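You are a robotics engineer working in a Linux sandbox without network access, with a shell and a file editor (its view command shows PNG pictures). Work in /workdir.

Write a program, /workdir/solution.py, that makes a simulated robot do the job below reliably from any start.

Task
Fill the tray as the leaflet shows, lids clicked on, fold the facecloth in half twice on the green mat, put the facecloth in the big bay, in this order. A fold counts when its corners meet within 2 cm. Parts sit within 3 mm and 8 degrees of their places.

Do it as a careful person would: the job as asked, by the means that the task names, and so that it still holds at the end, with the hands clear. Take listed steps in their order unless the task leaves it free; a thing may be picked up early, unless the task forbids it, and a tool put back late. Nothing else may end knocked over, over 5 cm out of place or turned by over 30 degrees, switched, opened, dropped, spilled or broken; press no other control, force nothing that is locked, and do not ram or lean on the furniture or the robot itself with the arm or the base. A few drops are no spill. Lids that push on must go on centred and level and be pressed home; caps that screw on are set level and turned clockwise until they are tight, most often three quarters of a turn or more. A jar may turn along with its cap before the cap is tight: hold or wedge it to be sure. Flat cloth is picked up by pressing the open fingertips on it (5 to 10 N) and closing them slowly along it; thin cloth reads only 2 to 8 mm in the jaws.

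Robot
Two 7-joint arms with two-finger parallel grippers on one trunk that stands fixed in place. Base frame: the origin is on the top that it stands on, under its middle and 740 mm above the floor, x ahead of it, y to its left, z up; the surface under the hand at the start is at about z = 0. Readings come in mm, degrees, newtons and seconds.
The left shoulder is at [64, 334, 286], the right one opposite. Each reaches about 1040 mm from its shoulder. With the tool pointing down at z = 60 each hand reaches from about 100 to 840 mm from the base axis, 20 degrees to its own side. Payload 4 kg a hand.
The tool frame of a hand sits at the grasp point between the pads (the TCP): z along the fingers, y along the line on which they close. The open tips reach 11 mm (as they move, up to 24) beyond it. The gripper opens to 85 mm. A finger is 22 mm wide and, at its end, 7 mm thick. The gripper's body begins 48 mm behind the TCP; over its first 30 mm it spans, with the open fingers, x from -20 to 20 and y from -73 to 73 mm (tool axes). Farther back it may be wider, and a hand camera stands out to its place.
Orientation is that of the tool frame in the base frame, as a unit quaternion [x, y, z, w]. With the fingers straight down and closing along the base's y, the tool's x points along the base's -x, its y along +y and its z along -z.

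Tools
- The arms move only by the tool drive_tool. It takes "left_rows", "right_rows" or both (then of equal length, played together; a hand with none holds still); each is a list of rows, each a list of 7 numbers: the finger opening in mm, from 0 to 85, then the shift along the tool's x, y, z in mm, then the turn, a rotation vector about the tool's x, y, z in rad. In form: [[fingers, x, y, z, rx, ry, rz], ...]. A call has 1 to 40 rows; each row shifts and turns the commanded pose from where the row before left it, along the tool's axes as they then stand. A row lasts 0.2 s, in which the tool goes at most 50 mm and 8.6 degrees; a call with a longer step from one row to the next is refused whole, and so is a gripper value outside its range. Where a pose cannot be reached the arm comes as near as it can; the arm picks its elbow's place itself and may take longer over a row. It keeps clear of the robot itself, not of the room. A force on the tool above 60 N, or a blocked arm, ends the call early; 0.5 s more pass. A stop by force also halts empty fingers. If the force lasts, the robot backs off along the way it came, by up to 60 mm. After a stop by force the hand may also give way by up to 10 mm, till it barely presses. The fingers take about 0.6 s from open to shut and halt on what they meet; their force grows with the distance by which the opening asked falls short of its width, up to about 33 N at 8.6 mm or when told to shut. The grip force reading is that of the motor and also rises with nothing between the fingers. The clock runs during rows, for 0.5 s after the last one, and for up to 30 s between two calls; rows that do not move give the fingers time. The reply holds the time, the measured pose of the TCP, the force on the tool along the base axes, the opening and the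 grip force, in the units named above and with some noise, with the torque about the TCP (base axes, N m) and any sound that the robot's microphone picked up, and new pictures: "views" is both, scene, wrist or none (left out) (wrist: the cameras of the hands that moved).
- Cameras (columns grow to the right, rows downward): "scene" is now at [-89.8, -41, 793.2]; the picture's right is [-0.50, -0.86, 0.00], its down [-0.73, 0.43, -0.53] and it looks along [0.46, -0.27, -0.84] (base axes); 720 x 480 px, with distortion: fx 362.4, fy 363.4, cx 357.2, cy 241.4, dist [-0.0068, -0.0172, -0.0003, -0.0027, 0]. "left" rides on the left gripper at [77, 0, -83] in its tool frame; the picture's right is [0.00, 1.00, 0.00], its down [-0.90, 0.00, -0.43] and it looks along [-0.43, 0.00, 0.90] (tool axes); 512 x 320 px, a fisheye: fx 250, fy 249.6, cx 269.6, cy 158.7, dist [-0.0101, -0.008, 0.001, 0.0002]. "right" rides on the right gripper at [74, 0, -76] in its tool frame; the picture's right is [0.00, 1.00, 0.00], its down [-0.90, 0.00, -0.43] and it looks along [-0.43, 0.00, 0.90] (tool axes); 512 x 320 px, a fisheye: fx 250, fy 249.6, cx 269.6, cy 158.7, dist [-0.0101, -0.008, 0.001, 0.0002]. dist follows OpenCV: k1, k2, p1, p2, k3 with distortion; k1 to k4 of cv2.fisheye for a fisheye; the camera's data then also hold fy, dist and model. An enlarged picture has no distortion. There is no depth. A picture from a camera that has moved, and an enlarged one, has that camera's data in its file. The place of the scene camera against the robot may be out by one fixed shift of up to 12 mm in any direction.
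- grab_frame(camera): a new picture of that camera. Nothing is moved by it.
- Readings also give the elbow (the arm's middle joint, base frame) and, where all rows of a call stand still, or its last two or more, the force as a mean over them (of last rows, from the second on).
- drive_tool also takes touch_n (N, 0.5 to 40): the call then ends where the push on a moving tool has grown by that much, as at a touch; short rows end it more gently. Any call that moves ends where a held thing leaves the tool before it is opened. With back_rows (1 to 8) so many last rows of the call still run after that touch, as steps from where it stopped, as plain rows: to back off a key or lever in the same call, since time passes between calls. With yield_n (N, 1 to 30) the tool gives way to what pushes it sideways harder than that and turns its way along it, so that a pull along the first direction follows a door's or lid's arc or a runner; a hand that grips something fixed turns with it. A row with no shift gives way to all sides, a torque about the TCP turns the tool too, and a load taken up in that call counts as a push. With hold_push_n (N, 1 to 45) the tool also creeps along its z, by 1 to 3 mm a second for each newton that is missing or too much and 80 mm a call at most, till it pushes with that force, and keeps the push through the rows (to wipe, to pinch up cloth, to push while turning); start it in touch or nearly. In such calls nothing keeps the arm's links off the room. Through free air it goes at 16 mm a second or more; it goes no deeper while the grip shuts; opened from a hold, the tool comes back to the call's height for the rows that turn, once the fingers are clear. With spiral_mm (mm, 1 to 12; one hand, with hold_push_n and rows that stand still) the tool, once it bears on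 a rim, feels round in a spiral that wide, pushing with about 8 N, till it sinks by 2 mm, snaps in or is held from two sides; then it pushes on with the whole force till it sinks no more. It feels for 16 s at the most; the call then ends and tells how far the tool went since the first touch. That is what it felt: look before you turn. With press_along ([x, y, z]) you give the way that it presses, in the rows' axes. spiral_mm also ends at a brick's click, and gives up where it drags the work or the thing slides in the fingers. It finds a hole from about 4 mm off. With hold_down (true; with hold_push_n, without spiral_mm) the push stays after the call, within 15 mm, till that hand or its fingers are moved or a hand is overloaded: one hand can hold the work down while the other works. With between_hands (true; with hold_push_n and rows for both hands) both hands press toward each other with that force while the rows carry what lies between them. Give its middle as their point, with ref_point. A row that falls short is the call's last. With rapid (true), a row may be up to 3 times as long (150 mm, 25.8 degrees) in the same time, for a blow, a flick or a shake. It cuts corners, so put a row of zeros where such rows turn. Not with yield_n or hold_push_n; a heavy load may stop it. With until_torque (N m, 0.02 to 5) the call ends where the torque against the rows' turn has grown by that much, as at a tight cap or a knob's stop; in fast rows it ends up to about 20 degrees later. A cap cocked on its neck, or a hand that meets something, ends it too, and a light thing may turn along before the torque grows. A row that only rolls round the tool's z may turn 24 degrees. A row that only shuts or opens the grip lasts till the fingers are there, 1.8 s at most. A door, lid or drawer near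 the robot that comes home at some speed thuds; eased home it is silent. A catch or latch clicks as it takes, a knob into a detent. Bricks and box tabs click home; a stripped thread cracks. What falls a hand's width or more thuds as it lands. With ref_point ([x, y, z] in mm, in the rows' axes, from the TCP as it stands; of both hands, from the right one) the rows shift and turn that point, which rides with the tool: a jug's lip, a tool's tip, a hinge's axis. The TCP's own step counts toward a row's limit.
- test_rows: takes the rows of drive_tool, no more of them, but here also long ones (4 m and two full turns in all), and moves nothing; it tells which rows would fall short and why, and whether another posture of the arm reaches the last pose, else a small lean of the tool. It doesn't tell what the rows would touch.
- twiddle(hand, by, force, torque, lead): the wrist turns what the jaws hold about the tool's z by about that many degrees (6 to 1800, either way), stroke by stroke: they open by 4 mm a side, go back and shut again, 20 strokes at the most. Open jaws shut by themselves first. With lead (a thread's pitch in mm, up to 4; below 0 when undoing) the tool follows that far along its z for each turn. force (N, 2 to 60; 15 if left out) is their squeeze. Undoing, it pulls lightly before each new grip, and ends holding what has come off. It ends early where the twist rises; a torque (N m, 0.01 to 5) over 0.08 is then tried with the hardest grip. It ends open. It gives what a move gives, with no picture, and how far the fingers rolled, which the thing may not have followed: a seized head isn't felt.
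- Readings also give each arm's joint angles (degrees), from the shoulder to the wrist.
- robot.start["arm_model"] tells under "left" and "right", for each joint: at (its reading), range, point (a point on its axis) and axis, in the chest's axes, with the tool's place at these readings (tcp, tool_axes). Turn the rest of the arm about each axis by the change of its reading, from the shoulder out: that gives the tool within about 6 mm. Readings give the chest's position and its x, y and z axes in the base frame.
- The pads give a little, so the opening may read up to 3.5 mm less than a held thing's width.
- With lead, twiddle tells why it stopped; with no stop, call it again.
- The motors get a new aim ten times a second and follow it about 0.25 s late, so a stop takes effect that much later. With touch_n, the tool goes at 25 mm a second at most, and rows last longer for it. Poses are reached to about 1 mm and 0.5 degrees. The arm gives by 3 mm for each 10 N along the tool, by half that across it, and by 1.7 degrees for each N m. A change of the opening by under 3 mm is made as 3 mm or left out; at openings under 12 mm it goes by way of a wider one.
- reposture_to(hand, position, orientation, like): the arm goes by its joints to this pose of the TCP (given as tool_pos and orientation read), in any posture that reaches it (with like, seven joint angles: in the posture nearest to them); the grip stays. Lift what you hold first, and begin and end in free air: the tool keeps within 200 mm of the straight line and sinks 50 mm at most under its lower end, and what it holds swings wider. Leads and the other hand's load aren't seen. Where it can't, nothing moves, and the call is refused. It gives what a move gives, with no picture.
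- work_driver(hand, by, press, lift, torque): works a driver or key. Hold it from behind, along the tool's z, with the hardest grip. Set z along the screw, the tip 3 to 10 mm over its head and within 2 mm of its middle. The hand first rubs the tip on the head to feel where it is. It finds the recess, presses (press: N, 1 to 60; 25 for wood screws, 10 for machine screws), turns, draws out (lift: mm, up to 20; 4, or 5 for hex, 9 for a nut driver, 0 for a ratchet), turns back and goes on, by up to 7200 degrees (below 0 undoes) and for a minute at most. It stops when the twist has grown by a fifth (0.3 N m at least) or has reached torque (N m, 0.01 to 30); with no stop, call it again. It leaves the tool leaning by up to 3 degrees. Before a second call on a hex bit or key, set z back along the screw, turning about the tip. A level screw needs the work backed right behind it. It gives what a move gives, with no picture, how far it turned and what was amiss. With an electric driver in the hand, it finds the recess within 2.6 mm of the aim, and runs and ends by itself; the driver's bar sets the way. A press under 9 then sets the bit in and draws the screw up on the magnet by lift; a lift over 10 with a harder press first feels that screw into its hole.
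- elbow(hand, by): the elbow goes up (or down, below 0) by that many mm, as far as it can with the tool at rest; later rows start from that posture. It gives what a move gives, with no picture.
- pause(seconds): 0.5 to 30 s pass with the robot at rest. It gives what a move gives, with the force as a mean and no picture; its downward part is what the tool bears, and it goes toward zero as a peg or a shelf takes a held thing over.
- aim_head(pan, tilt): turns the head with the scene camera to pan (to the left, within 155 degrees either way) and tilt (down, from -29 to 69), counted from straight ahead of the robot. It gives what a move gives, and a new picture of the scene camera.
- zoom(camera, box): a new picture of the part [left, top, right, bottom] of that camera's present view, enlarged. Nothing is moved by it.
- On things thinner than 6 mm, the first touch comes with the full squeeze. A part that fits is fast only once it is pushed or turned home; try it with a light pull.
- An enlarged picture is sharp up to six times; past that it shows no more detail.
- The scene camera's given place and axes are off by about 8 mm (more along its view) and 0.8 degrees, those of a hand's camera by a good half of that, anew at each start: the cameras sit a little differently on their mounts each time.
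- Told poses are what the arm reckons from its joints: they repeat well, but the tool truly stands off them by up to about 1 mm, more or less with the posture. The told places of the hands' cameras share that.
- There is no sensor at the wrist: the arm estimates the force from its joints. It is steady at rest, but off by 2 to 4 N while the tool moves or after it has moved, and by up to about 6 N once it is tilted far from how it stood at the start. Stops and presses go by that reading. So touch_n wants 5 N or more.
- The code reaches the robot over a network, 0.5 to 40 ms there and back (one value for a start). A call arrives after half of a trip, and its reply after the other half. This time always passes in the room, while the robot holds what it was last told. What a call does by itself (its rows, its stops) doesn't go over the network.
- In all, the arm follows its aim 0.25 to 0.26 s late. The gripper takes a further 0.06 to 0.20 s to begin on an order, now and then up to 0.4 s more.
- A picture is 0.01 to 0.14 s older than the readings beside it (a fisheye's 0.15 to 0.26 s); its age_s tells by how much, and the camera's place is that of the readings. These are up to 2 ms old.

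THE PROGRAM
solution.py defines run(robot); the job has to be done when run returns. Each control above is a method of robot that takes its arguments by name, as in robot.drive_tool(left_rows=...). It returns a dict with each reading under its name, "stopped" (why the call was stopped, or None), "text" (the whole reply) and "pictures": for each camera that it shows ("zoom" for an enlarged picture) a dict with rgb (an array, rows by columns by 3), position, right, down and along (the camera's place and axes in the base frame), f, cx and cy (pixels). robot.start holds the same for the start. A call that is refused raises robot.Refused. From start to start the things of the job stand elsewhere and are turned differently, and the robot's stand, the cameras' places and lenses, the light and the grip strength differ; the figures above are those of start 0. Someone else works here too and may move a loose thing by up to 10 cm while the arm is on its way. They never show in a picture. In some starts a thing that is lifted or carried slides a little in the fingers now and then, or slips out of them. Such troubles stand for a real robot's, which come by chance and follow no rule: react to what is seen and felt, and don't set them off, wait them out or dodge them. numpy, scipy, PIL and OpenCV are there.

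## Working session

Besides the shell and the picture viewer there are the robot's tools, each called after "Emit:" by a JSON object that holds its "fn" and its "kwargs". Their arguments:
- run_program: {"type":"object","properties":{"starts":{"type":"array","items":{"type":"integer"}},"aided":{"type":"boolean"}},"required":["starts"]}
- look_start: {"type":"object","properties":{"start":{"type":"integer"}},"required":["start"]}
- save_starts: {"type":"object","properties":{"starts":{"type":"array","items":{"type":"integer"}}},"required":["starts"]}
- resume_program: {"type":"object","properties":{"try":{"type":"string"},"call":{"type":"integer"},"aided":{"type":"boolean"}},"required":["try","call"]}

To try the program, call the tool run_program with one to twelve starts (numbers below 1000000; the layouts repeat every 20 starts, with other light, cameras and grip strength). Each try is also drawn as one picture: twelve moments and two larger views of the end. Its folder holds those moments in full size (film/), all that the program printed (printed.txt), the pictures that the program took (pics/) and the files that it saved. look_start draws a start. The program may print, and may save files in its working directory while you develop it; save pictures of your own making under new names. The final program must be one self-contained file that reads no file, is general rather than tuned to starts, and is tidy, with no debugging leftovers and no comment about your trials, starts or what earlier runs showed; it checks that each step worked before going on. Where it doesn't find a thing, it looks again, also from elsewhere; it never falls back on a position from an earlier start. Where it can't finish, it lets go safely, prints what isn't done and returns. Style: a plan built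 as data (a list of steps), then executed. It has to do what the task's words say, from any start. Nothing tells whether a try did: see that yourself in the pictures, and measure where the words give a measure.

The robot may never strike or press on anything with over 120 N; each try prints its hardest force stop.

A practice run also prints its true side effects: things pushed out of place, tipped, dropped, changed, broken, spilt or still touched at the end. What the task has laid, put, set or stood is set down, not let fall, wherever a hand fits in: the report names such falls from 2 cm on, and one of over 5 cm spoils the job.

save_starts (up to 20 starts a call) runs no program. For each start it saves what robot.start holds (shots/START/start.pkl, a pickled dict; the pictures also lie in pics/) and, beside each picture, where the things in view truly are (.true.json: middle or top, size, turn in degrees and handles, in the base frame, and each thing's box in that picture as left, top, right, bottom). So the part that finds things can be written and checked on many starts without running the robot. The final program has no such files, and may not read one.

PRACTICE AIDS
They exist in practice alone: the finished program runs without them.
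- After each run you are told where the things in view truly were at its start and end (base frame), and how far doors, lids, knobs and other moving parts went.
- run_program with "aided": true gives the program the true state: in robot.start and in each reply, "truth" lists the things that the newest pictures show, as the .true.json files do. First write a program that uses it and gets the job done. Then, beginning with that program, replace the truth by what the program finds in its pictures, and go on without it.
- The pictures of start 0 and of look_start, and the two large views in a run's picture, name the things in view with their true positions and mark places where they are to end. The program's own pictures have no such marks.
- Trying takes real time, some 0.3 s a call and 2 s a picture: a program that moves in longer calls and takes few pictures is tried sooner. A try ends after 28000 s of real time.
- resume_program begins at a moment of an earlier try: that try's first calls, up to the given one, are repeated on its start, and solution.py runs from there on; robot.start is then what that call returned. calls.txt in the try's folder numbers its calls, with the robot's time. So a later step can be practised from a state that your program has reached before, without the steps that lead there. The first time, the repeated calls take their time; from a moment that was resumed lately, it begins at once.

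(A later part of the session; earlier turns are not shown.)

```bash
cd /workdir && cat src/b_robot.py src/c_shapes.py
```

```text
# ---------------------------------------------------------------- the robot

UPPER_ARM, FOREARM, WRIST_TO_TCP = 421.0, 314.0, 309.5
ROW_TIME = 0.2
FAST, STEADY, SLOW = 230.0, 130.0, 50.0


def tip_reach(opening):
    """How far the fingertips stand beyond the TCP at this opening."""
    return float(np.interp(opening, [0, 20, 40, 60, 70, 85], [24.0, 24.1, 22.5, 19.0, 16.4, 11.0]))


class Hand:
    def __init__(self, rig, side):
        self.rig, self.side = rig, side
        start = rig.robot.start
        points = np.array(start["arm_model"][side]["point"]) + start["chest position"]
        self.shoulder = at_height(points[0], points[1][2])
        self.lens = start["pictures"][side]
        self.camera = self.pose.inverse @ Pose(self.lens["position"], camera_axes(self.lens))
        self.wrist = wrist_shape(self.camera.at)
        self.mount = np.zeros(6)
        self.table_tint = usual_tint(self.lens["rgb"])
        self.fingers = 85.0

    def reading(self, name):
        return np.array(self.rig.readings[f"{self.side}_{name}"], float)

    @property
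    def pose(self):
        return Pose(self.reading("tool_pos"), Rotation.from_quat(self.reading("orientation")).as_matrix())

    @property
    def width(self):
        return float(self.reading("width"))

    @property
    def force(self):
        return self.reading("ft_force")

    def outward(self, point):
        return heading(np.asarray(point) - self.shoulder)

    def roll(self, pose):
        """How far the camera is turned from facing away from the shoulder; the wrist ends near 175."""
        return wrap(split_axes(pose.axes)[0] - self.outward(pose @ [0, 0, -WRIST_TO_TCP]))

    def slack(self, pose):
        """The least room, in mm or degrees, that the joints have at this pose with the elbow up."""
        span = pose @ [0, 0, -WRIST_TO_TCP] - self.shoulder
        length = norm(span)
        stretch = min(UPPER_ARM + FOREARM - 6 - length, length - 262)
        if stretch < 0:
            return stretch
        along = span / length
        share = (length ** 2 + UPPER_ARM ** 2 - FOREARM ** 2) / (2 * length)
        elbow = along * share + unit(UP - along * along[2]) * np.sqrt(UPPER_ARM ** 2 - share ** 2)
        bend = np.degrees(np.arccos(np.clip(unit(span - elbow) @ pose.axes[:, 2], -1, 1)))
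        return min(stretch, 114 - bend, bend - 12, 150 - abs(self.roll(pose)))

    def leaned(self, point, facing, room=8):
        """The most upright pose at this point that the arm reaches with some room."""
        poses = [Pose(point, hand_axes(facing, sign * lean, self.outward(point)))
                 for lean in range(0, 61, 3) for sign in (-1, 1)]
        return next((p for p in poses if self.slack(p) >= room), None) or max(poses, key=self.slack)

    def drawn_in(self, pose):
        """This pose, drawn toward the shoulder as far as the arm's length asks."""
        span = pose @ [0, 0, -WRIST_TO_TCP] - self.shoulder
        excess = norm(span[:2]) - np.sqrt(max((UPPER_ARM + FOREARM - 11) ** 2 - span[2] ** 2, 0))
        return pose.shifted(-toward(heading(span)) * max(excess, 0))

    def between(self, start, goal):
        """The straight way between two poses as a function of the share gone, and its turn in degrees."""
        (facing, lean), (goal_facing, goal_lean) = split_axes(start.axes), split_axes(goal.axes)
        rolled = self.roll(goal) - self.roll(start)
        swing = rolled + wrap(goal_facing - facing - rolled)

        def pose_at(share):
            return Pose(start.at + (goal.at - start.at) * share,
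                        turn(lean + (goal_lean - lean) * share) @ hand_axes(facing + swing * share))
        return pose_at, abs(swing) * 0.3 + np.hypot(swing * 0.7, np.degrees(norm(goal_lean - lean)))

    def move(self, *poses, speed=FAST, fingers=None, rest=0, **options):
        if fingers is not None:
            self.fingers = float(np.clip(fingers, 0, 85))
        return self.rig.move({self: poses}, speed, rest, **options)

    def shift(self, by, **options):
        return self.move(self.pose.shifted(by), **options)

    def settle_at(self, pose, within=0.35):
        """Goes to a pose nearby and takes out what is left of the error."""
        for _ in range(3):
            if norm(self.pose.at - pose.at) < within and self.pose.angle_to(pose) < 0.4:
                break
            self.move(pose, speed=SLOW, rest=1)

    def set_fingers(self, opening, rows=1, rest=1, **options):
        steps = list(np.linspace(min(self.width, 85), opening, rows + 1)[1:]) + [opening] * rest
        self.fingers = float(opening)
        return self.rig.drive({self: [[w, 0, 0, 0, 0, 0, 0] for w in np.clip(steps, 0, 85)]}, **options)

    def stay(self, rows, **options):
        return self.rig.drive({self: [[self.fingers, 0, 0, 0, 0, 0, 0]] * rows}, **options)

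    def press_down(self, force, rows, **options):
        return self.stay(rows, hold_push_n=force, press_along=(-UP @ self.pose.axes).tolist(), **options)

    def bodies(self):
        return [(gripper_shape(round(self.width)), self.pose), (self.wrist, self.pose)]

    def look(self, point=None, radius=None):
        """An enlarged picture around a point, or a wide one of all that lies before the fingers."""
        height, width = self.lens["rgb"].shape[:2]
        middle, half = np.array([self.lens["cx"], 140.0]), 140.0
        if point is not None:
            local = (self.pose @ self.camera).inverse @ point - self.mount[:3]
            off_axis = np.arctan2(norm(local[:2]), local[2])
            middle = unit(local[:2]) * off_axis * self.lens["f"] + [self.lens["cx"], self.lens["cy"]]
            half = float(np.clip(self.lens["f"] * np.arctan2(radius, norm(local)), 36, 150))
        middle = np.clip(middle, half, [width - half, height - half])
        box = [int(round(v)) for v in (*(middle - half), *(middle + half))]
        return View(self.rig.call("zoom", camera=self.side, box=box)["pictures"]["zoom"], self)


class Rig:
    """The robot with its latest readings."""

    def __init__(self, robot):
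        self.robot = robot
        self.readings = dict(robot.start)
        self.clicks = 0
        self.left, self.right = Hand(self, "left"), Hand(self, "right")

    def call(self, name, **arguments):
        try:
            reply = getattr(self.robot, name)(**arguments)
        except self.robot.Refused as refusal:
            raise StepFailed(f"the robot refused {name}: {refusal}") from None
        self.readings.update(reply)
        self.clicks += "click" in str(reply.get("heard"))
        return reply

    def drive(self, rows, **options):
        """Plays rows for one hand or both; returns the reply of the last call made."""
        for first in range(0, len(next(iter(rows.values()))), 40):
            lists = {f"{hand.side}_rows": np.array(r[first:first + 40], float).tolist() for hand, r in rows.items()}
            reply = self.call("drive_tool", **lists, **options)
            if reply["stopped"]:
                break
        return reply

    def move(self, paths, speed=FAST, rest=0, **options):
        """Takes each hand through its poses, all in step, easing in and out."""
        last = {hand: hand.pose for hand in paths}
        rows = {hand: [] for hand in paths}
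        legs = list(zip(*paths.values()))
        for number, goals in enumerate(legs):
            ways = {hand: hand.between(last[hand], goal) for hand, goal in zip(paths, goals)}
            count = max(max(norm(way(1).at - way(0).at) / (speed * ROW_TIME), angle / np.clip(speed / 20, 3, 7.5))
                        for way, angle in ways.values())
            steps = [1.0] * max(1, int(np.ceil(count)))
            if speed > SLOW and count > 0.6:
                steps = [0.45] * (number == 0) + steps + [0.6, 0.25] * (number == len(legs) - 1)
            for share in np.cumsum(steps) / sum(steps):
                for hand, (way, _) in ways.items():
                    pose = way(share)
                    rows[hand].append([hand.fingers, *(last[hand].inverse @ pose.at),
                                       *turn_between(last[hand].axes, pose.axes)])
                    last[hand] = pose
        for hand in paths:
            rows[hand] += [[hand.fingers, 0, 0, 0, 0, 0, 0]] * rest
        return self.drive(rows, **options)


# ---------------------------------------------------------------- shapes

class Solid:
    """A convex body between two polygons with equally many corners."""

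    def __init__(self, lower, upper, paint=None):
        n = len(lower)
        self.corners, self.paint = np.vstack([lower, upper]), paint
        i, j = np.arange(n), (np.arange(n) + 1) % n
        sides = unit(np.cross(upper[j] - lower[i], upper[i] - lower[j]))
        self.normals = np.vstack([sides, -UP, UP])
        self.offsets = (self.corners @ self.normals.T).max(0)
        self.edges = np.vstack([np.c_[i, j], np.c_[i, j] + n, np.c_[j, j + n]])
        self.faces = np.vstack([np.c_[i, [n] * n], np.c_[i, [n + 1] * n], np.c_[i, j]])
        self.sharp = np.arange(3 * n) < (3 * n if n == 4 else 2 * n)
        self.crisp = np.ones(3 * n, bool)

    def smooth(self, lower=True, upper=True):
        """Marks rims that only show where they are part of the outline."""
        n = len(self.corners) // 2
        self.sharp[:n], self.sharp[n:2 * n] = not lower, not upper
        return self

    def only(self, lower=False, upper=False, sides=False):
        """Keeps the edges that are crisp enough in pictures to measure by."""
        self.crisp = np.repeat([lower, upper, sides], len(self.corners) // 2)
        return self

    def showing(self, eye):
        front = (self.normals @ eye > self.offsets)[self.faces]
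        return self.crisp & np.where(self.sharp, front.any(1), front[:, 0] != front[:, 1])

    def distance(self, points):
        return (points @ self.normals.T - self.offsets).max(-1)

    def entry(self, points, eye, skin=0.0):
        """At which share of the way from the eye to each point the line enters the body, if it does."""
        near = eye @ self.normals.T - self.offsets + skin
        slope = (points - eye) @ self.normals.T
        cut = -near / np.where(np.abs(slope) < 1e-9, 1e-9, slope)
        enters = np.where(slope <= -1e-9, cut, 0).max(-1)
        return np.where(enters < np.where(slope <= -1e-9, 9, cut).min(-1), enters, np.inf)


def rectangle(x0, x1, y0, y1, z):
    return np.array([[x0, y0, z], [x1, y0, z], [x1, y1, z], [x0, y1, z]], float)


def oval(a, b, z, x=0.0, y=0.0):
    angles = np.linspace(0, 2 * np.pi, 32, endpoint=False)
    return np.column_stack([x + a * np.cos(angles), y + b * np.sin(angles), np.full(32, float(z))])


def rounded(length, width, radius, z):
    angles = np.radians([quarter + a for quarter in (0, 90, 180, 270) for a in (1, 30, 60, 89)])
    arc = np.column_stack([np.cos(angles), np.sin(angles)])
    return np.c_[np.sign(arc) * [length / 2 - radius, width / 2 - radius] + arc * radius, np.full(16, float(z))]


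def block(length, width, z0, z1, x=0.0, y=0.0, paint=None):
    span = x - length / 2, x + length / 2, y - width / 2, y + width / 2
    return Solid(rectangle(*span, z0), rectangle(*span, z1), paint)


def drum(radius, z0, z1, top=None, x=0.0, y=0.0, paint=None):
    top = top or radius
    return Solid(oval(radius, radius, z0, x, y), oval(top, top, z1, x, y), paint)


def ring(outer, inner, z0, z1, x=0.0, y=0.0, paint=None):
    return [drum(outer, z0, z1, None, x, y, paint), drum(inner, z1 - 0.01, z1, None, x, y)]


def fence(length, width, wall, z0, z1, x=0.0, y=0.0, paint=None):
    """Four walls with these outer measures."""
    return ([block(wall, width, z0, z1, x + s * (length - wall) / 2, y, paint) for s in (-1, 1)]
            + [block(length - 2 * wall, wall, z0, z1, x, y + s * (width - wall) / 2, paint) for s in (-1, 1)])


def tops(solids):
    return [s.only(upper=True) for s in solids]


def inner_tops(solids):
    for s in tops(solids):
        s.crisp &= s.normals[s.faces[:, 0]] @ s.corners.mean(0) < -1
    return solids


class Shape:
    def __init__(self, *solids):
        self.solids = solids
        self.corners = np.vstack([s.corners for s in solids])
        firsts = np.cumsum([0] + [len(s.corners) for s in solids])
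        self.edges = np.vstack([s.edges + first for s, first in zip(solids, firsts)])
        self.size = np.ptp(self.corners, axis=0)
        self.middle = self.corners.min(0) + self.size / 2
        self.radius = float(np.linalg.norm(self.corners - self.middle, axis=1).max())
        self.cloud = self.along(self.edges, 3.0)[0]

    def spread(self, edges, spacing):
        """Evenly spaced spots on these edges: each spot's edge and its share of the way along it."""
        lengths = np.linalg.norm(self.corners[edges[:, 1]] - self.corners[edges[:, 0]], axis=1)
        ends = np.cumsum(lengths)
        marks = np.arange(spacing / 2, lengths.sum(), spacing)
        which = np.minimum(np.searchsorted(ends, marks), len(edges) - 1)
        return edges[which], 1 - (ends[which] - marks) / lengths[which]

    def along(self, edges, spacing):
        edges, share = self.spread(edges, spacing)
        a, b = self.corners[edges[:, 0]], self.corners[edges[:, 1]]
        return a + (b - a) * share[:, None], unit(b - a)

    def hides(self, points, eye, skin=0.15):
        return np.min([s.entry(points, eye, skin) for s in self.solids], 0) < 1

    def distance(self, points):
        return np.min([s.distance(points) for s in self.solids], 0)

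    def outline(self, eye, spacing):
        """Points and directions of the edges that can be seen from this eye."""
        showing = np.concatenate([s.showing(eye) for s in self.solids])
        points, directions = self.along(self.edges[showing], spacing)
        seen = ~self.hides(points, eye)
        return points[seen], directions[seen]

    def patches(self, eye, count=22):
        """Points that this eye sees with their paints, and points just beside the outline."""
        first, second = np.linalg.svd((self.middle - eye)[None])[2][1:]
        steps = np.linspace(-1.15, 1.15, count) * self.radius
        grid = (self.middle + steps[:, None, None] * first + steps[:, None] * second).reshape(-1, 3)
        entries = np.array([s.entry(grid, eye) for s in self.solids])
        hit = np.isfinite(entries.min(0))
        beside = ndimage.binary_dilation(hit.reshape(count, count), np.ones((3, 3))).ravel() & ~hit
        paints = np.array([s.paint or "" for s in self.solids])[entries.argmin(0)]
        return eye + (grid - eye)[hit] * entries.min(0)[hit, None], paints[hit], grid[beside]


@functools.cache
def gripper_shape(opening):
    """The gripper with its fingers, in the tool frame."""
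    tip, side = tip_reach(opening), opening / 2
    solids = [block(40, 120 + opening * 0.2, -94, -64), block(40, 60, -64, -48)]
    for s in (-1, 1):
        def span(half, near, far, z):
            return rectangle(-half, half, *sorted((s * near, s * far)), z)
        solids += [block(22, 7, tip - 38, tip, y=s * (side + 3.5)),
                   Solid(span(14, side, side + 27, tip - 38), span(8, side + 6, side + 13, tip - 5)),
                   Solid(span(22, 2 + side * 0.5, 58 + side * 0.38, -66), span(15, side, side + 29, tip - 37))]
    return Shape(*solids)


def wrist_shape(lens):
    """All of the hand behind the gripper's linkage, with its camera at `lens`."""
    return Shape(drum(38, -145, -94), drum(46, -310, -145), block(24, 34, -118, -77, x=-43),
                 block(44, 92, -160, -133, x=57), block(36, 28, lens[2] - 30, lens[2] + 7, x=lens[0] + 4),
                 block(40, 12, -122, lens[2] - 14, x=55))


def soap_shape():
    levels = [rounded(67 - 2 * inset, 39 - 2 * inset, 4.6 - inset, z)
              for inset, z in ((3.2, 0), (1.1, 1.5), (0, 4), (0, 19.3), (1.1, 21.8), (3.2, 23.3))]
    return Shape(*(Solid(lower, upper, "cream").smooth() for lower, upper in zip(levels, levels[1:])))


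def leaflet_shape():
    """A board that leans back, with the frames of its panels."""
    def on_board(x0, x1, low, high):
        (y0, z0), (y1, z1) = (np.array([-96.0, 12.0]) + np.array([0.53, 0.848]) * share for share in (low, high))
        return Solid(rectangle(x0, x1, y0, y0 + 0.1, z0), rectangle(x0, x1, y1, y1 + 0.1, z1), "paper")
    panels = [on_board(x - 49, x + 49, low, low + 80) for x in (-150, -50, 50, 150) for low in (11, 93, 175)]
    stand = Solid(rectangle(-209, 209, -102, 96, 0), rectangle(-209, 209, 62, 66, 264)).only()
    return Shape(on_board(-210, 210, 0, 297), *panels, stand)


def gap_between(first, first_pose, second, second_pose, limit=25.0):
    """The room between two shapes, counted up to `limit`; below 0 where they overlap."""
    if norm(first_pose @ first.middle - second_pose @ second.middle) < first.radius + second.radius + limit:
        for shape, other, place in ((first, second, first_pose.inverse @ second_pose),
                                    (second, first, second_pose.inverse @ first_pose)):
            points = place @ other.cloud
            near = points[np.all(np.abs(points - shape.middle) < shape.size / 2 + max(limit, 0), 1)]
            limit = float(shape.distance(near).min(initial=limit))
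    return limit


# ---------------------------------------------------------------- the things of the job

@dataclass(frozen=True, eq=False)
class Grip:
    """Fingertips at `tips` in the thing's frame, closing along the heading `across` on this width."""
    tips: tuple
    across: float
    width: float

    def pose(self, pitch=0.0, flipped=False):
        facing = self.across + (90 if flipped else -90)
        axes = hand_axes(facing, pitch, facing)
        tips = np.array(self.tips) + UP * 8 * abs(np.sin(np.radians(pitch)))
        return Pose(tips - axes[:, 2] * tip_reach(self.width), axes)


@dataclass(frozen=True, eq=False)
class Thing:
    """`period` is the turn in degrees after which it looks the same; 0 for what is round."""
    name: str
    paint: str
    period: int
    shape: Shape
    grips: tuple = ()

    def alike(self, pose):
        """All the poses that cannot be told from this one."""
        return [pose @ standing(0, 0, 0, yaw) for yaw in range(0, 360, self.period or 15)]


RINGS = tops([*ring(14.5, 11.5, 8, 34, 72, -66, "wood"), *ring(13, 11, 8, 20, 30, -100, "wood"),
              *ring(18, 15.6, 8, 22, 72, -132, "wood")])
TRAY = Thing("tray", "wood", 360, Shape(*RINGS, block(210, 330, 0, 8, paint="wood").only(), *tops([
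    *fence(210, 330, 6, 8, 28, paint="wood"), block(198, 6, 8, 28, y=-36, paint="wood"),
    block(94, 66, 8, 15, -48, -120, "wood"), block(100, 14, 8, 20, -44, -57, "wood")])))
MAT = Thing("green mat", "mat", 180, Shape(block(380, 360, -0.1, 0, paint="mat").only(upper=True)))
LEAFLET = Thing("wash set leaflet", "paper", 360, leaflet_shape())
HOLDER = Thing("brush holder", "brown", 360, Shape(
    block(43.6, 169.4, 0, 8, paint="brown"), block(18, 107, 8, 20, y=27, paint="brown").only(upper=True),
    drum(17, 8, 30, y=-62, paint="brown").only(upper=True, sides=True)))
CASE = Thing("soap case", "teal", 180, Shape(
    block(84.7, 56.7, 0, 10, paint="teal"), *tops(fence(78.3, 50.3, 2, 10, 19, paint="teal")),
    *inner_tops(fence(74.3, 46.3, 1.2, 10, 17.8, paint="teal"))),
    (Grip((0, 23.5, 11.5), 90, 3.2), Grip((37.5, 0, 11.5), 0, 3.2)))
SOAP = Thing("soap bar", "cream", 180, soap_shape(), (Grip((0, 0, 11), 90, 39), Grip((0, 0, 11), 0, 67)))
LID = Thing("soap case lid", "teal", 180, Shape(block(84.6, 56.6, 0, 21.8, paint="teal")),
            (Grip((0, 0, 11), 90, 56.6),))
COMB = Thing("pocket comb", "horn", 180, Shape(block(89.5, 3.6, 0, 34, paint="horn")), (Grip((0, 0, 17), 90, 3.6),))
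BRUSH = Thing("toothbrush", "blue", 360, Shape(
    drum(9, 0, 57, paint="blue").smooth(False), drum(11.4, 57, 60, paint="blue"),
    drum(10.3, 60, 64, paint="blue").smooth(), drum(10.3, 64, 77, 2.7, paint="blue").smooth(),
    drum(2.7, 77, 97, paint="blue").smooth(), block(9, 3.8, 97, 119, y=1.4, paint="blue"),
    block(8.3, 6, 99.6, 117, y=-3.5, paint="white")), (Grip((0, 0, 90), 0, 9),))
BRUSH_CAP = Thing("toothbrush cap", "sky", 0, Shape(drum(11.95, 0, 63.7, paint="sky")), (Grip((0, 0, 36), 0, 24),))
TUBE = Thing("toothpaste tube", "red", 180, Shape(drum(12.7, 0, 20, paint="red"), *(
    Solid(*(oval(13 + (z - 20) * 0.092, 13 - (z - 20) * 0.176, z) for z in span), paint).smooth(True, span[1] < 90)
    for span, paint in (((20, 34), "white"), ((34, 47), "red"), ((47, 90), "white")))), (Grip((0, 0, 55), 90, 14),))
BALM = Thing("balm stick", "orange", 0, Shape(
    drum(8.45, 0, 33.3, paint="orange"), drum(6.4, 33.3, 46, paint="white"), drum(5.2, 46, 49.3),
    drum(5.2, 49.3, 52, 3)), (Grip((0, 0, 18), 0, 17),))
BALM_CAP = Thing("balm cap", "orange", 0, Shape(drum(8.9, 0, 21.4, paint="orange")), (Grip((0, 0, 5), 0, 18),))
```

```bash
cd /workdir && cat src/d_fit.py src/e_bench.py
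```

```text
# ---------------------------------------------------------------- fitting shapes to pictures

@per_view
def gradients(view):
    logs = np.log(cv2.GaussianBlur(view.rgb.astype(np.float32), (0, 0), 1.2) + 30)
    grey = logs.mean(2, keepdims=True)
    image = 0.6 * grey + 1.5 * (logs - grey)
    return [cv2.Sobel(image, cv2.CV_32F, *order, scale=1 / 8) for order in ((1, 0), (0, 1))]


def edge_evidence(over, beside):
    """From 0 to 1, given how steeply the picture changes across a line and along it."""
    strength = np.maximum(over - 1.2 * beside - 0.003, 0)
    return strength / (strength + 0.02)


@per_view
def edge_maps(view, blur):
    """For eight directions of an edge, the evidence for one within about `blur` pixels."""
    gx, gy = gradients(view)
    steep = [np.linalg.norm(gx * float(np.cos(a)) + gy * float(np.sin(a)), axis=-1) for a in np.arange(8) * np.pi / 8]
    disc = cv2.getStructuringElement(cv2.MORPH_ELLIPSE, (blur // 2 * 2 + 1,) * 2)
    return np.array([cv2.GaussianBlur(cv2.dilate(edge_evidence(steep[k - 4], steep[k]), disc), (0, 0), blur / 2)
                     for k in range(8)], np.float16)


def silhouette(view, shape, pose, grow=0):
    mask = np.zeros(view.rgb.shape[:2], np.uint8)
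    for solid in shape.solids:
        corners = pose @ solid.corners
        corners = corners[(corners - view.eye) @ view.axes[:, 2] > 3]
        if len(corners) > 2:
            cv2.fillConvexPoly(mask, cv2.convexHull(np.clip(view.project(corners), -2e4, 2e4).astype(np.int32)), 1)
    return cv2.dilate(mask, np.ones((2 * grow + 1,) * 2)) > 0


@per_view
def open_pixels(view):
    """Where the camera's own fingers are not in the way."""
    clear = ~silhouette(view, gripper_shape(round(view.opening)), view.tool, 3)
    clear[[0, -1]] = clear[:, [0, -1]] = False
    return clear


def tally(view, maps, points, layers=0):
    """For each row of points, the mean of the maps where the view shows them and the share that it shows."""
    pixels = np.clip(view.project(points) + 0.5, 0, np.array(view.rgb.shape[1::-1]) - 1).astype(int)
    seen = open_pixels(view)[pixels[..., 1], pixels[..., 0]]
    return np.array([(maps[layers, pixels[..., 1], pixels[..., 0]] * seen).mean(-1, float), seen.mean(-1)])


def unscreened(view, points, screens):
    seen = np.ones(len(points), bool)
    for shape, pose in (*screens, *view.other_hand):
        seen &= ~shape.hides(pose.inverse @ points, pose.inverse @ view.eye, skin=0.3)
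    seen[0] = True
    return seen


def match(views, thing, pose, slides=np.zeros((1, 3)), tolerance=0.8, screens=()):
    """From 0 to 1, how well edges and colours show the thing at this pose, for each of the slides."""
    shape, totals = thing.shape, np.zeros((3, 2, len(slides)))
    for view in views:
        middle = pose @ shape.middle
        if not view.frames(view.project(middle + slides), -100).any():
            continue
        eye = pose.inverse @ (view.eye - slides.mean(0))
        points, directions = shape.outline(eye, max(shape.radius / 25, tolerance * 2))
        along = view.project(pose @ (points + directions)) - view.project(pose @ points)
        bins = np.rint(np.arctan2(along[:, 1], along[:, 0]) * 8 / np.pi).astype(int) % 8
        blur = int(np.clip(1.5 ** round(np.log(tolerance * view.f / norm(middle - view.eye)) / np.log(1.5)), 2, 25))
        seen = unscreened(view, pose @ points, screens)
        totals[0] += tally(view, edge_maps(view, blur), pose @ points[seen] + slides[:, None], bins[seen])
        inside, paints, beside = shape.patches(eye, 15 if len(slides) > 1 else 31)
        seen = unscreened(view, pose @ inside, screens)
        for paint in set(paints[seen]):
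            chosen = seen & (paints == paint)
            totals[1] += (tally(view, paint_map(view, paint)[None], pose @ inside[chosen] + slides[:, None])
                          * chosen.sum() / seen.sum())
        totals[2] += tally(view, paint_map(view, thing.paint)[None], pose @ beside + slides[:, None])
    edges, colour, spill = totals[:, 0] / (totals[:, 1] + 0.1)
    return np.sqrt(edges * colour * (1 - 0.6 * spill))


@functools.cache
def grid(reach, step):
    steps = np.arange(-(reach // step), reach // step + 1) * step
    return np.array([(x, y, 0.0) for x in steps for y in steps])


def search_step(thing):
    return float(np.clip(thing.shape.radius / 13, 2.5, 9))


def turned_ways(thing, rest, first, last):
    """A way to rest, turned from one heading to another in steps fine enough for a search."""
    step = np.degrees(1.8 * search_step(thing) / thing.shape.radius)
    return [standing(0, 0, 0, yaw) @ rest for yaw in np.arange(first, last + 0.1, step)]


def search(views, thing, middle, reach, ways):
    """Likely poses of a thing that rests in one of these ways within `reach` of a point, the best first."""
    step = search_step(thing)
    tile = min(max(60, thing.shape.radius), reach)
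    marks = np.array([s.corners.mean(0) for s in thing.shape.solids if s.paint == thing.paint]) * [0.3, 0.3, 1]
    found = []
    for corner, way in itertools.product(grid(reach + 0.9 * tile, 2 * tile), ways):
        pose, slides = way.shifted(middle + corner), grid(tile, step)
        colour, seen = sum(tally(v, paint_map(v, thing.paint)[None], pose @ marks + slides[:, None]) for v in views)
        slides = slides[colour / (seen + 0.3) > 0.2]
        if len(slides):
            scores = match(views, thing, pose, slides, step)
            found.append((scores.max(), pose.shifted(slides[scores.argmax()])))
    distinct = []
    for _, pose in sorted(found, key=lambda entry: -entry[0]):
        if all(norm(pose.at - other.at) > 4 * step or pose.angle_to(other) > 40 for other in distinct):
            distinct.append(pose)
            yield pose


class EdgeScan:
    """How strong an edge the picture shows across each of a shape's edge points, `reach` mm to either side."""

    def __init__(self, view, points, directions, reach):
        inside = view.frames(view.project(points), 4)
        self.view, self.inside, self.points = view, inside, points[inside]
        self.pixels = view.project(self.points)
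        along = unit(view.project(self.points + directions[inside] * 0.1) - self.pixels)
        self.across = along[:, ::-1] * [-1, 1]
        self.scale = view.f / norm(points.mean(0) - view.eye)
        self.half = int(reach * self.scale) + 3
        self.offsets = np.arange(-self.half, self.half + 1.0)
        spots = self.pixels[:, None] + self.across[:, None] * self.offsets[:, None]
        gx, gy = (np.mean([sample(g, spots + along[:, None] * k) for k in (-2, 0, 2)], 0) for g in gradients(view))
        over, beside = (np.linalg.norm(gx * d[:, None, :1] + gy * d[:, None, 1:], axis=-1)
                        for d in (self.across, along))
        middle, before, after = over[:, 1:-1], over[:, :-2], over[:, 2:]
        self.peaks = self.offsets[1:-1] + (after - before) / np.maximum(4 * middle - 2 * before - 2 * after, 1e-9)
        self.weights = ((middle > before) & (middle >= after)) * edge_evidence(over, beside)[:, 1:-1]

    def shift_to(self, points):
        """How many pixels these points lie across the edge from the scanned ones."""
        return np.sum((self.view.project(points) - self.pixels) * self.across, -1)

    def support(self, shifts, blur):
        """The summed evidence for edges at these shifts; the last axis runs over the points."""
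        sigma = max(blur * self.scale, 1.0)
        spread = np.minimum(ndimage.gaussian_filter1d(self.weights, sigma, axis=1, mode="constant") * sigma * 2.5, 1)
        columns = np.clip(np.rint(shifts).astype(int) + self.half - 1, 0, spread.shape[1] - 1)
        return spread[np.arange(len(spread)), columns].sum(-1)

    def nearest(self, shifts, blur):
        """For each point the likeliest edge near its shift, and a weight."""
        sigma = max(blur * self.scale, 1.2)
        likely = self.weights * np.exp(-0.5 * (np.clip(self.peaks - shifts[:, None], -999, 999) / sigma) ** 2)
        best = np.arange(len(likely)), likely.argmax(1)
        return np.where(likely[best] > 0, self.peaks[best], shifts), likely[best]


def slopes_of(function, count):
    base = function(np.zeros(count))
    return np.column_stack([(function(step) - base) / 0.02 for step in np.eye(count) * 0.02])


def solve_scans(scans, slopes, shifts, blurs, stiffness, pull=0.0):
    """The change of parameters that lays the scanned points on edges, starting from these shifts."""
    cuts = np.cumsum([len(s.points) for s in scans])[:-1]
    for blur in blurs:
        found, weights = np.hstack([s.nearest(part, blur) for s, part in zip(scans, np.split(shifts, cuts))])
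        weighted = slopes.T * weights
        change = np.linalg.solve(weighted @ slopes + np.diag(stiffness), weighted @ found - stiffness * pull)
        shifts = slopes @ change
    return change, weights


def scan_shape(view, shape, pose, reach, screens=()):
    """Scans for the edges of a shape that neither the camera's own hand nor the `screens` hide."""
    points, directions = shape.outline(pose.inverse @ view.eye, max(0.6, shape.radius / 50))
    points, directions = pose @ points, directions @ pose.axes.T
    seen = unscreened(view, points, (*screens, (gripper_shape(round(view.opening)), view.tool)))
    return EdgeScan(view, points[seen], directions[seen], reach)


def best_slide(scans, reach, ways=((1, 0, 0), (0, 1, 0))):
    """The shift along these ways, up to `reach`, that lays most scanned points on edges."""
    steps = np.linspace(-reach, reach, 25)
    slides = np.array(list(itertools.product(steps, repeat=len(ways))))
    score = sum(s.support(slides @ [s.shift_to(s.points + way) for way in ways], reach / 24) for s in scans)
    return slides[np.argmax(score * (1 - 0.03 * np.linalg.norm(slides, axis=1) / reach))] @ np.array(ways)


ON_TABLE = (20, 20, 0.01, 0.01, 0.01, 20)
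LOOSE = (20, 20, 1.0, 2.0, 2.0, 20)


def refine(views, shape, pose, reach, play=ON_TABLE, screens=(), frame=None):
    """Lays a shape's edges on the pictures'. `play` is how far it may go along and about the frame's axes."""
    frame = frame or Pose(pose @ shape.middle)
    ways = frame.axes.T[np.argsort(play[:3])[1:]]
    total = np.zeros(6)

    def moved(change):
        return frame @ Pose(change[:3], turn(np.radians(change[3:]))) @ frame.inverse @ pose

    for span in (reach, max(reach / 2.5, 1), max(reach / 6, 0.8)):
        now = moved(total)
        scans = [s for s in (scan_shape(v, shape, now, span * 1.8, screens) for v in views) if len(s.points) > 5]
        if not scans:
            break
        slopes = slopes_of(lambda change: np.concatenate(
            [s.shift_to(moved(total + change) @ (now.inverse @ s.points)) for s in scans]), 6)
        slide = best_slide(scans, span, ways)
        start = np.concatenate([s.shift_to(s.points + slide) for s in scans])
        blurs = np.maximum(span * np.array([0.4, 0.3, 0.25, 0.2, 0.2]), 0.3)
        total += solve_scans(scans, slopes, start, blurs, 8 / np.square(play), total)[0]
    return moved(total)


def fit_mount(views, shape, pose, reaches, pose_known=False):
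    """Corrects the mount of the camera that took these views of one fixed thing; returns its pose and the support."""
    mount = views[0].mount
    for reach in reaches:
        scans = [scan_shape(v, shape, pose, reach * 1.5) for v in views]

        def moved(change):
            return standing(*(pose.at[:2] + change[6:8]), pose.at[2], pose.yaw + change[8])

        def shifts_by(change):
            mount[:] += change[:6]
            shifts = [s.shift_to(moved(change) @ (pose.inverse @ s.points)) for s in scans]
            mount[:] -= change[:6]
            return np.concatenate(shifts)

        start = np.concatenate([s.shift_to(s.points + best_slide([s], reach)) for s in scans])
        stiffness = np.array([5.0] * 3 + [500.0] * 3 + [1e9 if pose_known else 1e-3] * 3)
        change, weights = solve_scans(scans, slopes_of(shifts_by, 9), start, [max(reach / 12, 0.4)] * 4,
                                      stiffness, np.r_[mount, 0, 0, 0])
        mount += change[:6]
        pose = moved(change)
    return pose, float(weights.mean())


# ---------------------------------------------------------------- what stands where

LOOKOUT_HEIGHT = 300.0
SEEN = 0.45


class Bench:
    """The robot's knowledge of the table: the pose at which each thing was last seen."""

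    def __init__(self, rig):
        self.rig = rig
        self.poses = {}
        self.carriers = {}

    def note(self, thing, pose):
        """Notes a new pose; what stands in the thing has gone along with it."""
        for rider, carrier in self.carriers.items():
            if carrier is thing:
                self.poses[rider] = pose @ self.poses[thing].inverse @ self.poses[rider]
        self.poses[thing] = pose

    def others(self, *without):
        return [(thing.shape, pose) for thing, pose in self.poses.items() if thing not in without]

    def gap(self, shape, pose, without=(), limit=25.0):
        for other in self.others(*without):
            limit = gap_between(shape, pose, *other, limit)
        return limit

    def hand_gap(self, hand, pose, opening, without=(), limit=25.0):
        gripper = gripper_shape(round(opening))
        for shape, spare in ((gripper, 0), (hand.wrist, 2)):
            limit = min(limit + spare, (pose @ shape.corners)[:, 2].min())
            limit = self.gap(shape, pose, without, limit) - spare
        return limit

    def way_is_clear(self, hand, stops, load, margin=14.0):
        """Whether the hand and its load keep the margin; less is asked near the way's two ends."""
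        opening = max(hand.fingers, hand.width)

        def gap_at(pose):
            gap = self.hand_gap(hand, pose, opening, limit=margin)
            return self.gap(load[0].shape, pose @ load[1], limit=gap) if load else gap

        ends = [(end, gap_at(end) - 1) for end in (stops[0], stops[-1])]
        for start, goal in itertools.pairwise(stops):
            way, angle = hand.between(start, goal)
            for pose in map(way, np.linspace(0, 1, int(norm(goal.at - start.at) / 12 + angle / 8) + 2)):
                asked = min(margin, *(gap + 0.5 * (norm((pose.at - end.at)[:2]) + pose.angle_to(end))
                                      for end, gap in ends))
                if gap_at(pose) < asked:
                    return False
        return True

    def travel(self, hand, goal, load=None, speed=FAST, rest=2):
        """Takes the hand to a pose over whatever stands between; `load` is a held thing with its pose in the hand."""
        start = hand.pose
        lowest = min(start.at[2], goal.at[2])
        for height in (None, *np.arange(lowest + 20, max(lowest + 21, 380), 20)):
            via = [] if height is None else [hand.drawn_in(end.raised(height - end.at[2]))
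                                             for end in (start, goal) if end.at[2] < height]
            if self.way_is_clear(hand, [start, *via, goal], load):
                break
        return hand.move(*via, goal, speed=speed, rest=rest)

    def look_from(self, hand, point, facing=None):
        self.travel(hand, hand.leaned(point, hand.outward(point) if facing is None else facing))
        return hand.look()

    def spot(self, views, thing, middle, reach, ways=None, needed=SEEN):
        """Searches the views for a thing and notes its pose; tells whether it was there."""
        tolerance = max(1.0, thing.shape.radius / 60)
        ways = ways or turned_ways(thing, Pose(), 0, thing.period)
        own = [thing, *(rider for rider, carrier in self.carriers.items() if carrier is thing)]
        likely = (pose for pose in search(views, thing, at_height(middle, 0), reach, ways)
                  if self.gap(thing.shape, pose.raised(2), own, 0) > -3)
        poses = [refine(views, thing.shape, pose, 4 * tolerance) for pose in itertools.islice(likely, 5)]
        scores = [match(views, thing, pose, tolerance=tolerance, screens=self.others(*own))[0] for pose in poses]
        log('spot', thing.name, *['%.2f' % s for s in scores], poses and terr(self.rig, thing, poses[np.argmax(scores)]))
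        if max(scores, default=0) < needed:
            return False
        self.note(thing, poses[np.argmax(scores)])
        return True


def balance_colours(view, points):
    """Sets the camera's table tint from points of which most lie on the bare table."""
    pixels = view.project(points)
    values = sample(tints(view.rgb), pixels[view.frames(pixels)])
    for radius in (0.15, 0.08, 0.05):
        near = values[np.linalg.norm((values - view.table_tint) * [1, 1, 0.12], axis=1) < radius]
        if len(near) > 20:
            view.table_tint[:] = np.median(near, 0)
    view.memo.clear()


def find_tray(bench):
    """Finds the tray, and corrects the right camera's mount on its seats."""
    hand = bench.rig.right
    first = hand.outward(hand.pose.at)
    for swing in (0, 30, -30, 60, 90):
        view = bench.look_from(hand, at_height(hand.shoulder + toward(first + swing) * 430, LOOKOUT_HEIGHT + 30))
        if bench.spot([view], TRAY, view.on_level(view.middle, 0), 250):
            middle = bench.poses[TRAY].at
            view = bench.look_from(hand, middle + toward(hand.outward(middle)) * 50 + UP * (LOOKOUT_HEIGHT + 30))
            balance_colours(view, middle + grid(260, 12))
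            if bench.spot([view], TRAY, middle, 150):
                break
    else:
        raise StepFailed("the tray was not found")
    for _ in range(3):
        seats, views = bench.poses[TRAY] @ [0, -100, 15], []
        for roll, height in ((0, 170), (100, 160), (95, 110), (0, 100), (-95, 110)):
            hand.move(Pose(seats + UP * height, hand_axes(hand.outward(seats) + roll)), rest=2)
            views.append(hand.look(seats, 115))
        pose, _ = fit_mount(views, Shape(*RINGS), bench.poses[TRAY], (18, 8, 3))
        bench.poses[TRAY], support = fit_mount(views, TRAY.shape, pose, (2, 1, 1))
        log('mount', hand.mount, support, bench.poses[TRAY].at, bench.poses[TRAY].yaw, hand.table_tint * 100)
        if support > 0.5:
            return
        hand.mount[:] = 0
    raise StepFailed("the tray's seats could not be measured")


def find_leaflet(bench):
    """Finds the leaflet, so that the hands keep clear of it."""
    hand, tray = bench.rig.right, bench.poses[TRAY]
    views, facing_tray = [], turned_ways(LEAFLET, Pose(), tray.yaw - 45, tray.yaw + 45)
    for gaze in (115, 70, 150, 35):
        away = tray.yaw + gaze + 180
        facing = hand.outward(tray.at) + np.clip(wrap(away - hand.outward(tray.at)), -120, 120)
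        bench.travel(hand, Pose(tray @ [0, -40, LOOKOUT_HEIGHT], hand_axes(facing, 35, away)))
        views.append(hand.look())
        if len(views) > 1 and bench.spot(views, LEAFLET, tray @ [0, 330, 0], 130 * len(views), facing_tray, 0.36):
            return
    raise StepFailed("the leaflet was not found")


def post_watcher(bench):
    """Sets the left hand where its camera sees the tray's seats from the side, and corrects that camera's mount."""
    hand, tray = bench.rig.left, bench.poses[TRAY]
    seats = tray @ [0, -100, 20]
    gaze = hand.outward(seats)
    for distance, height in ((320, 180), (290, 220)):
        bench.travel(hand, Pose(at_height(seats - toward(gaze) * distance, height), hand_axes(gaze, -78, gaze)), rest=3)
        views = [hand.look(tray.at, 260), hand.look(seats, 125), hand.look(tray @ [55, -100, 20], 65)]
        balance_colours(views[0], tray @ [260, 0, 0] + grid(150, 10))
        fit_mount(views, Shape(*RINGS), tray, (16, 7, 3), pose_known=True)
        _, support = fit_mount(views, TRAY.shape, tray, (2, 1, 1), pose_known=True)
        log('watcher', hand.mount, support, hand.table_tint * 100, hand.reading('joint angles'))
        if support > 0.45:
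            return
        hand.mount[:] = 0
    raise StepFailed("the left camera could not be set on the tray")


def survey(bench, facing_change=0):
    hand, tray = bench.rig.right, bench.poses[TRAY]
    lookouts = [tray @ [x, y, LOOKOUT_HEIGHT] for x, y in ((150, 110), (330, 110), (330, -110), (150, -130))]
    return [bench.look_from(hand, point, hand.outward(point) + facing_change) for point in lookouts]


def note_holder(bench, views):
    """The holder's ring is at the end where the toothbrush stands."""
    ways = [bench.poses[HOLDER] @ standing(0, 0, 0, yaw) for yaw in (0, 180)]
    pose = max(ways, key=lambda way: match(views, BRUSH, way @ standing(0, -62, 8), grid(6, 2), 2).max())
    pose = refine(views, HOLDER.shape, pose, 5)
    bench.poses.update({HOLDER: pose, BRUSH: pose @ standing(0, -62, 8), COMB: pose @ standing(0, 27, 8, 90)})
    bench.carriers.update({BRUSH: HOLDER, COMB: HOLDER})


def find_parts(bench):
    middle = bench.poses[TRAY] @ [250, 20, 0]
    for facing_change in (0, 70, -70):
        views = survey(bench, facing_change)
        missing = [thing for thing in (HOLDER, CASE, LID, BRUSH_CAP, TUBE, BALM, BALM_CAP, SOAP)
                   if thing not in bench.poses and not bench.spot(views, thing, middle, 270 + abs(facing_change))]
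        if HOLDER in bench.poses and BRUSH not in bench.poses:
            note_holder(bench, views)
        if not missing:
            return
    raise StepFailed("not found: " + ", ".join(thing.name for thing in missing))


def find_again(bench, thing):
    """Looks for a thing that is no longer where it was seen: first around that place, then everywhere."""
    hand, last = bench.rig.right, bench.poses[thing].at
    views = []
    for roll in (-50, 50):
        facing = hand.outward(last) + roll
        views.append(bench.look_from(hand, at_height(last + toward(facing) * 40, LOOKOUT_HEIGHT), facing))
    if not bench.spot(views, thing, last, 170) and not bench.spot(views + survey(bench), thing, last, 400):
        raise StepFailed(f"the {thing.name} was not found again")
```

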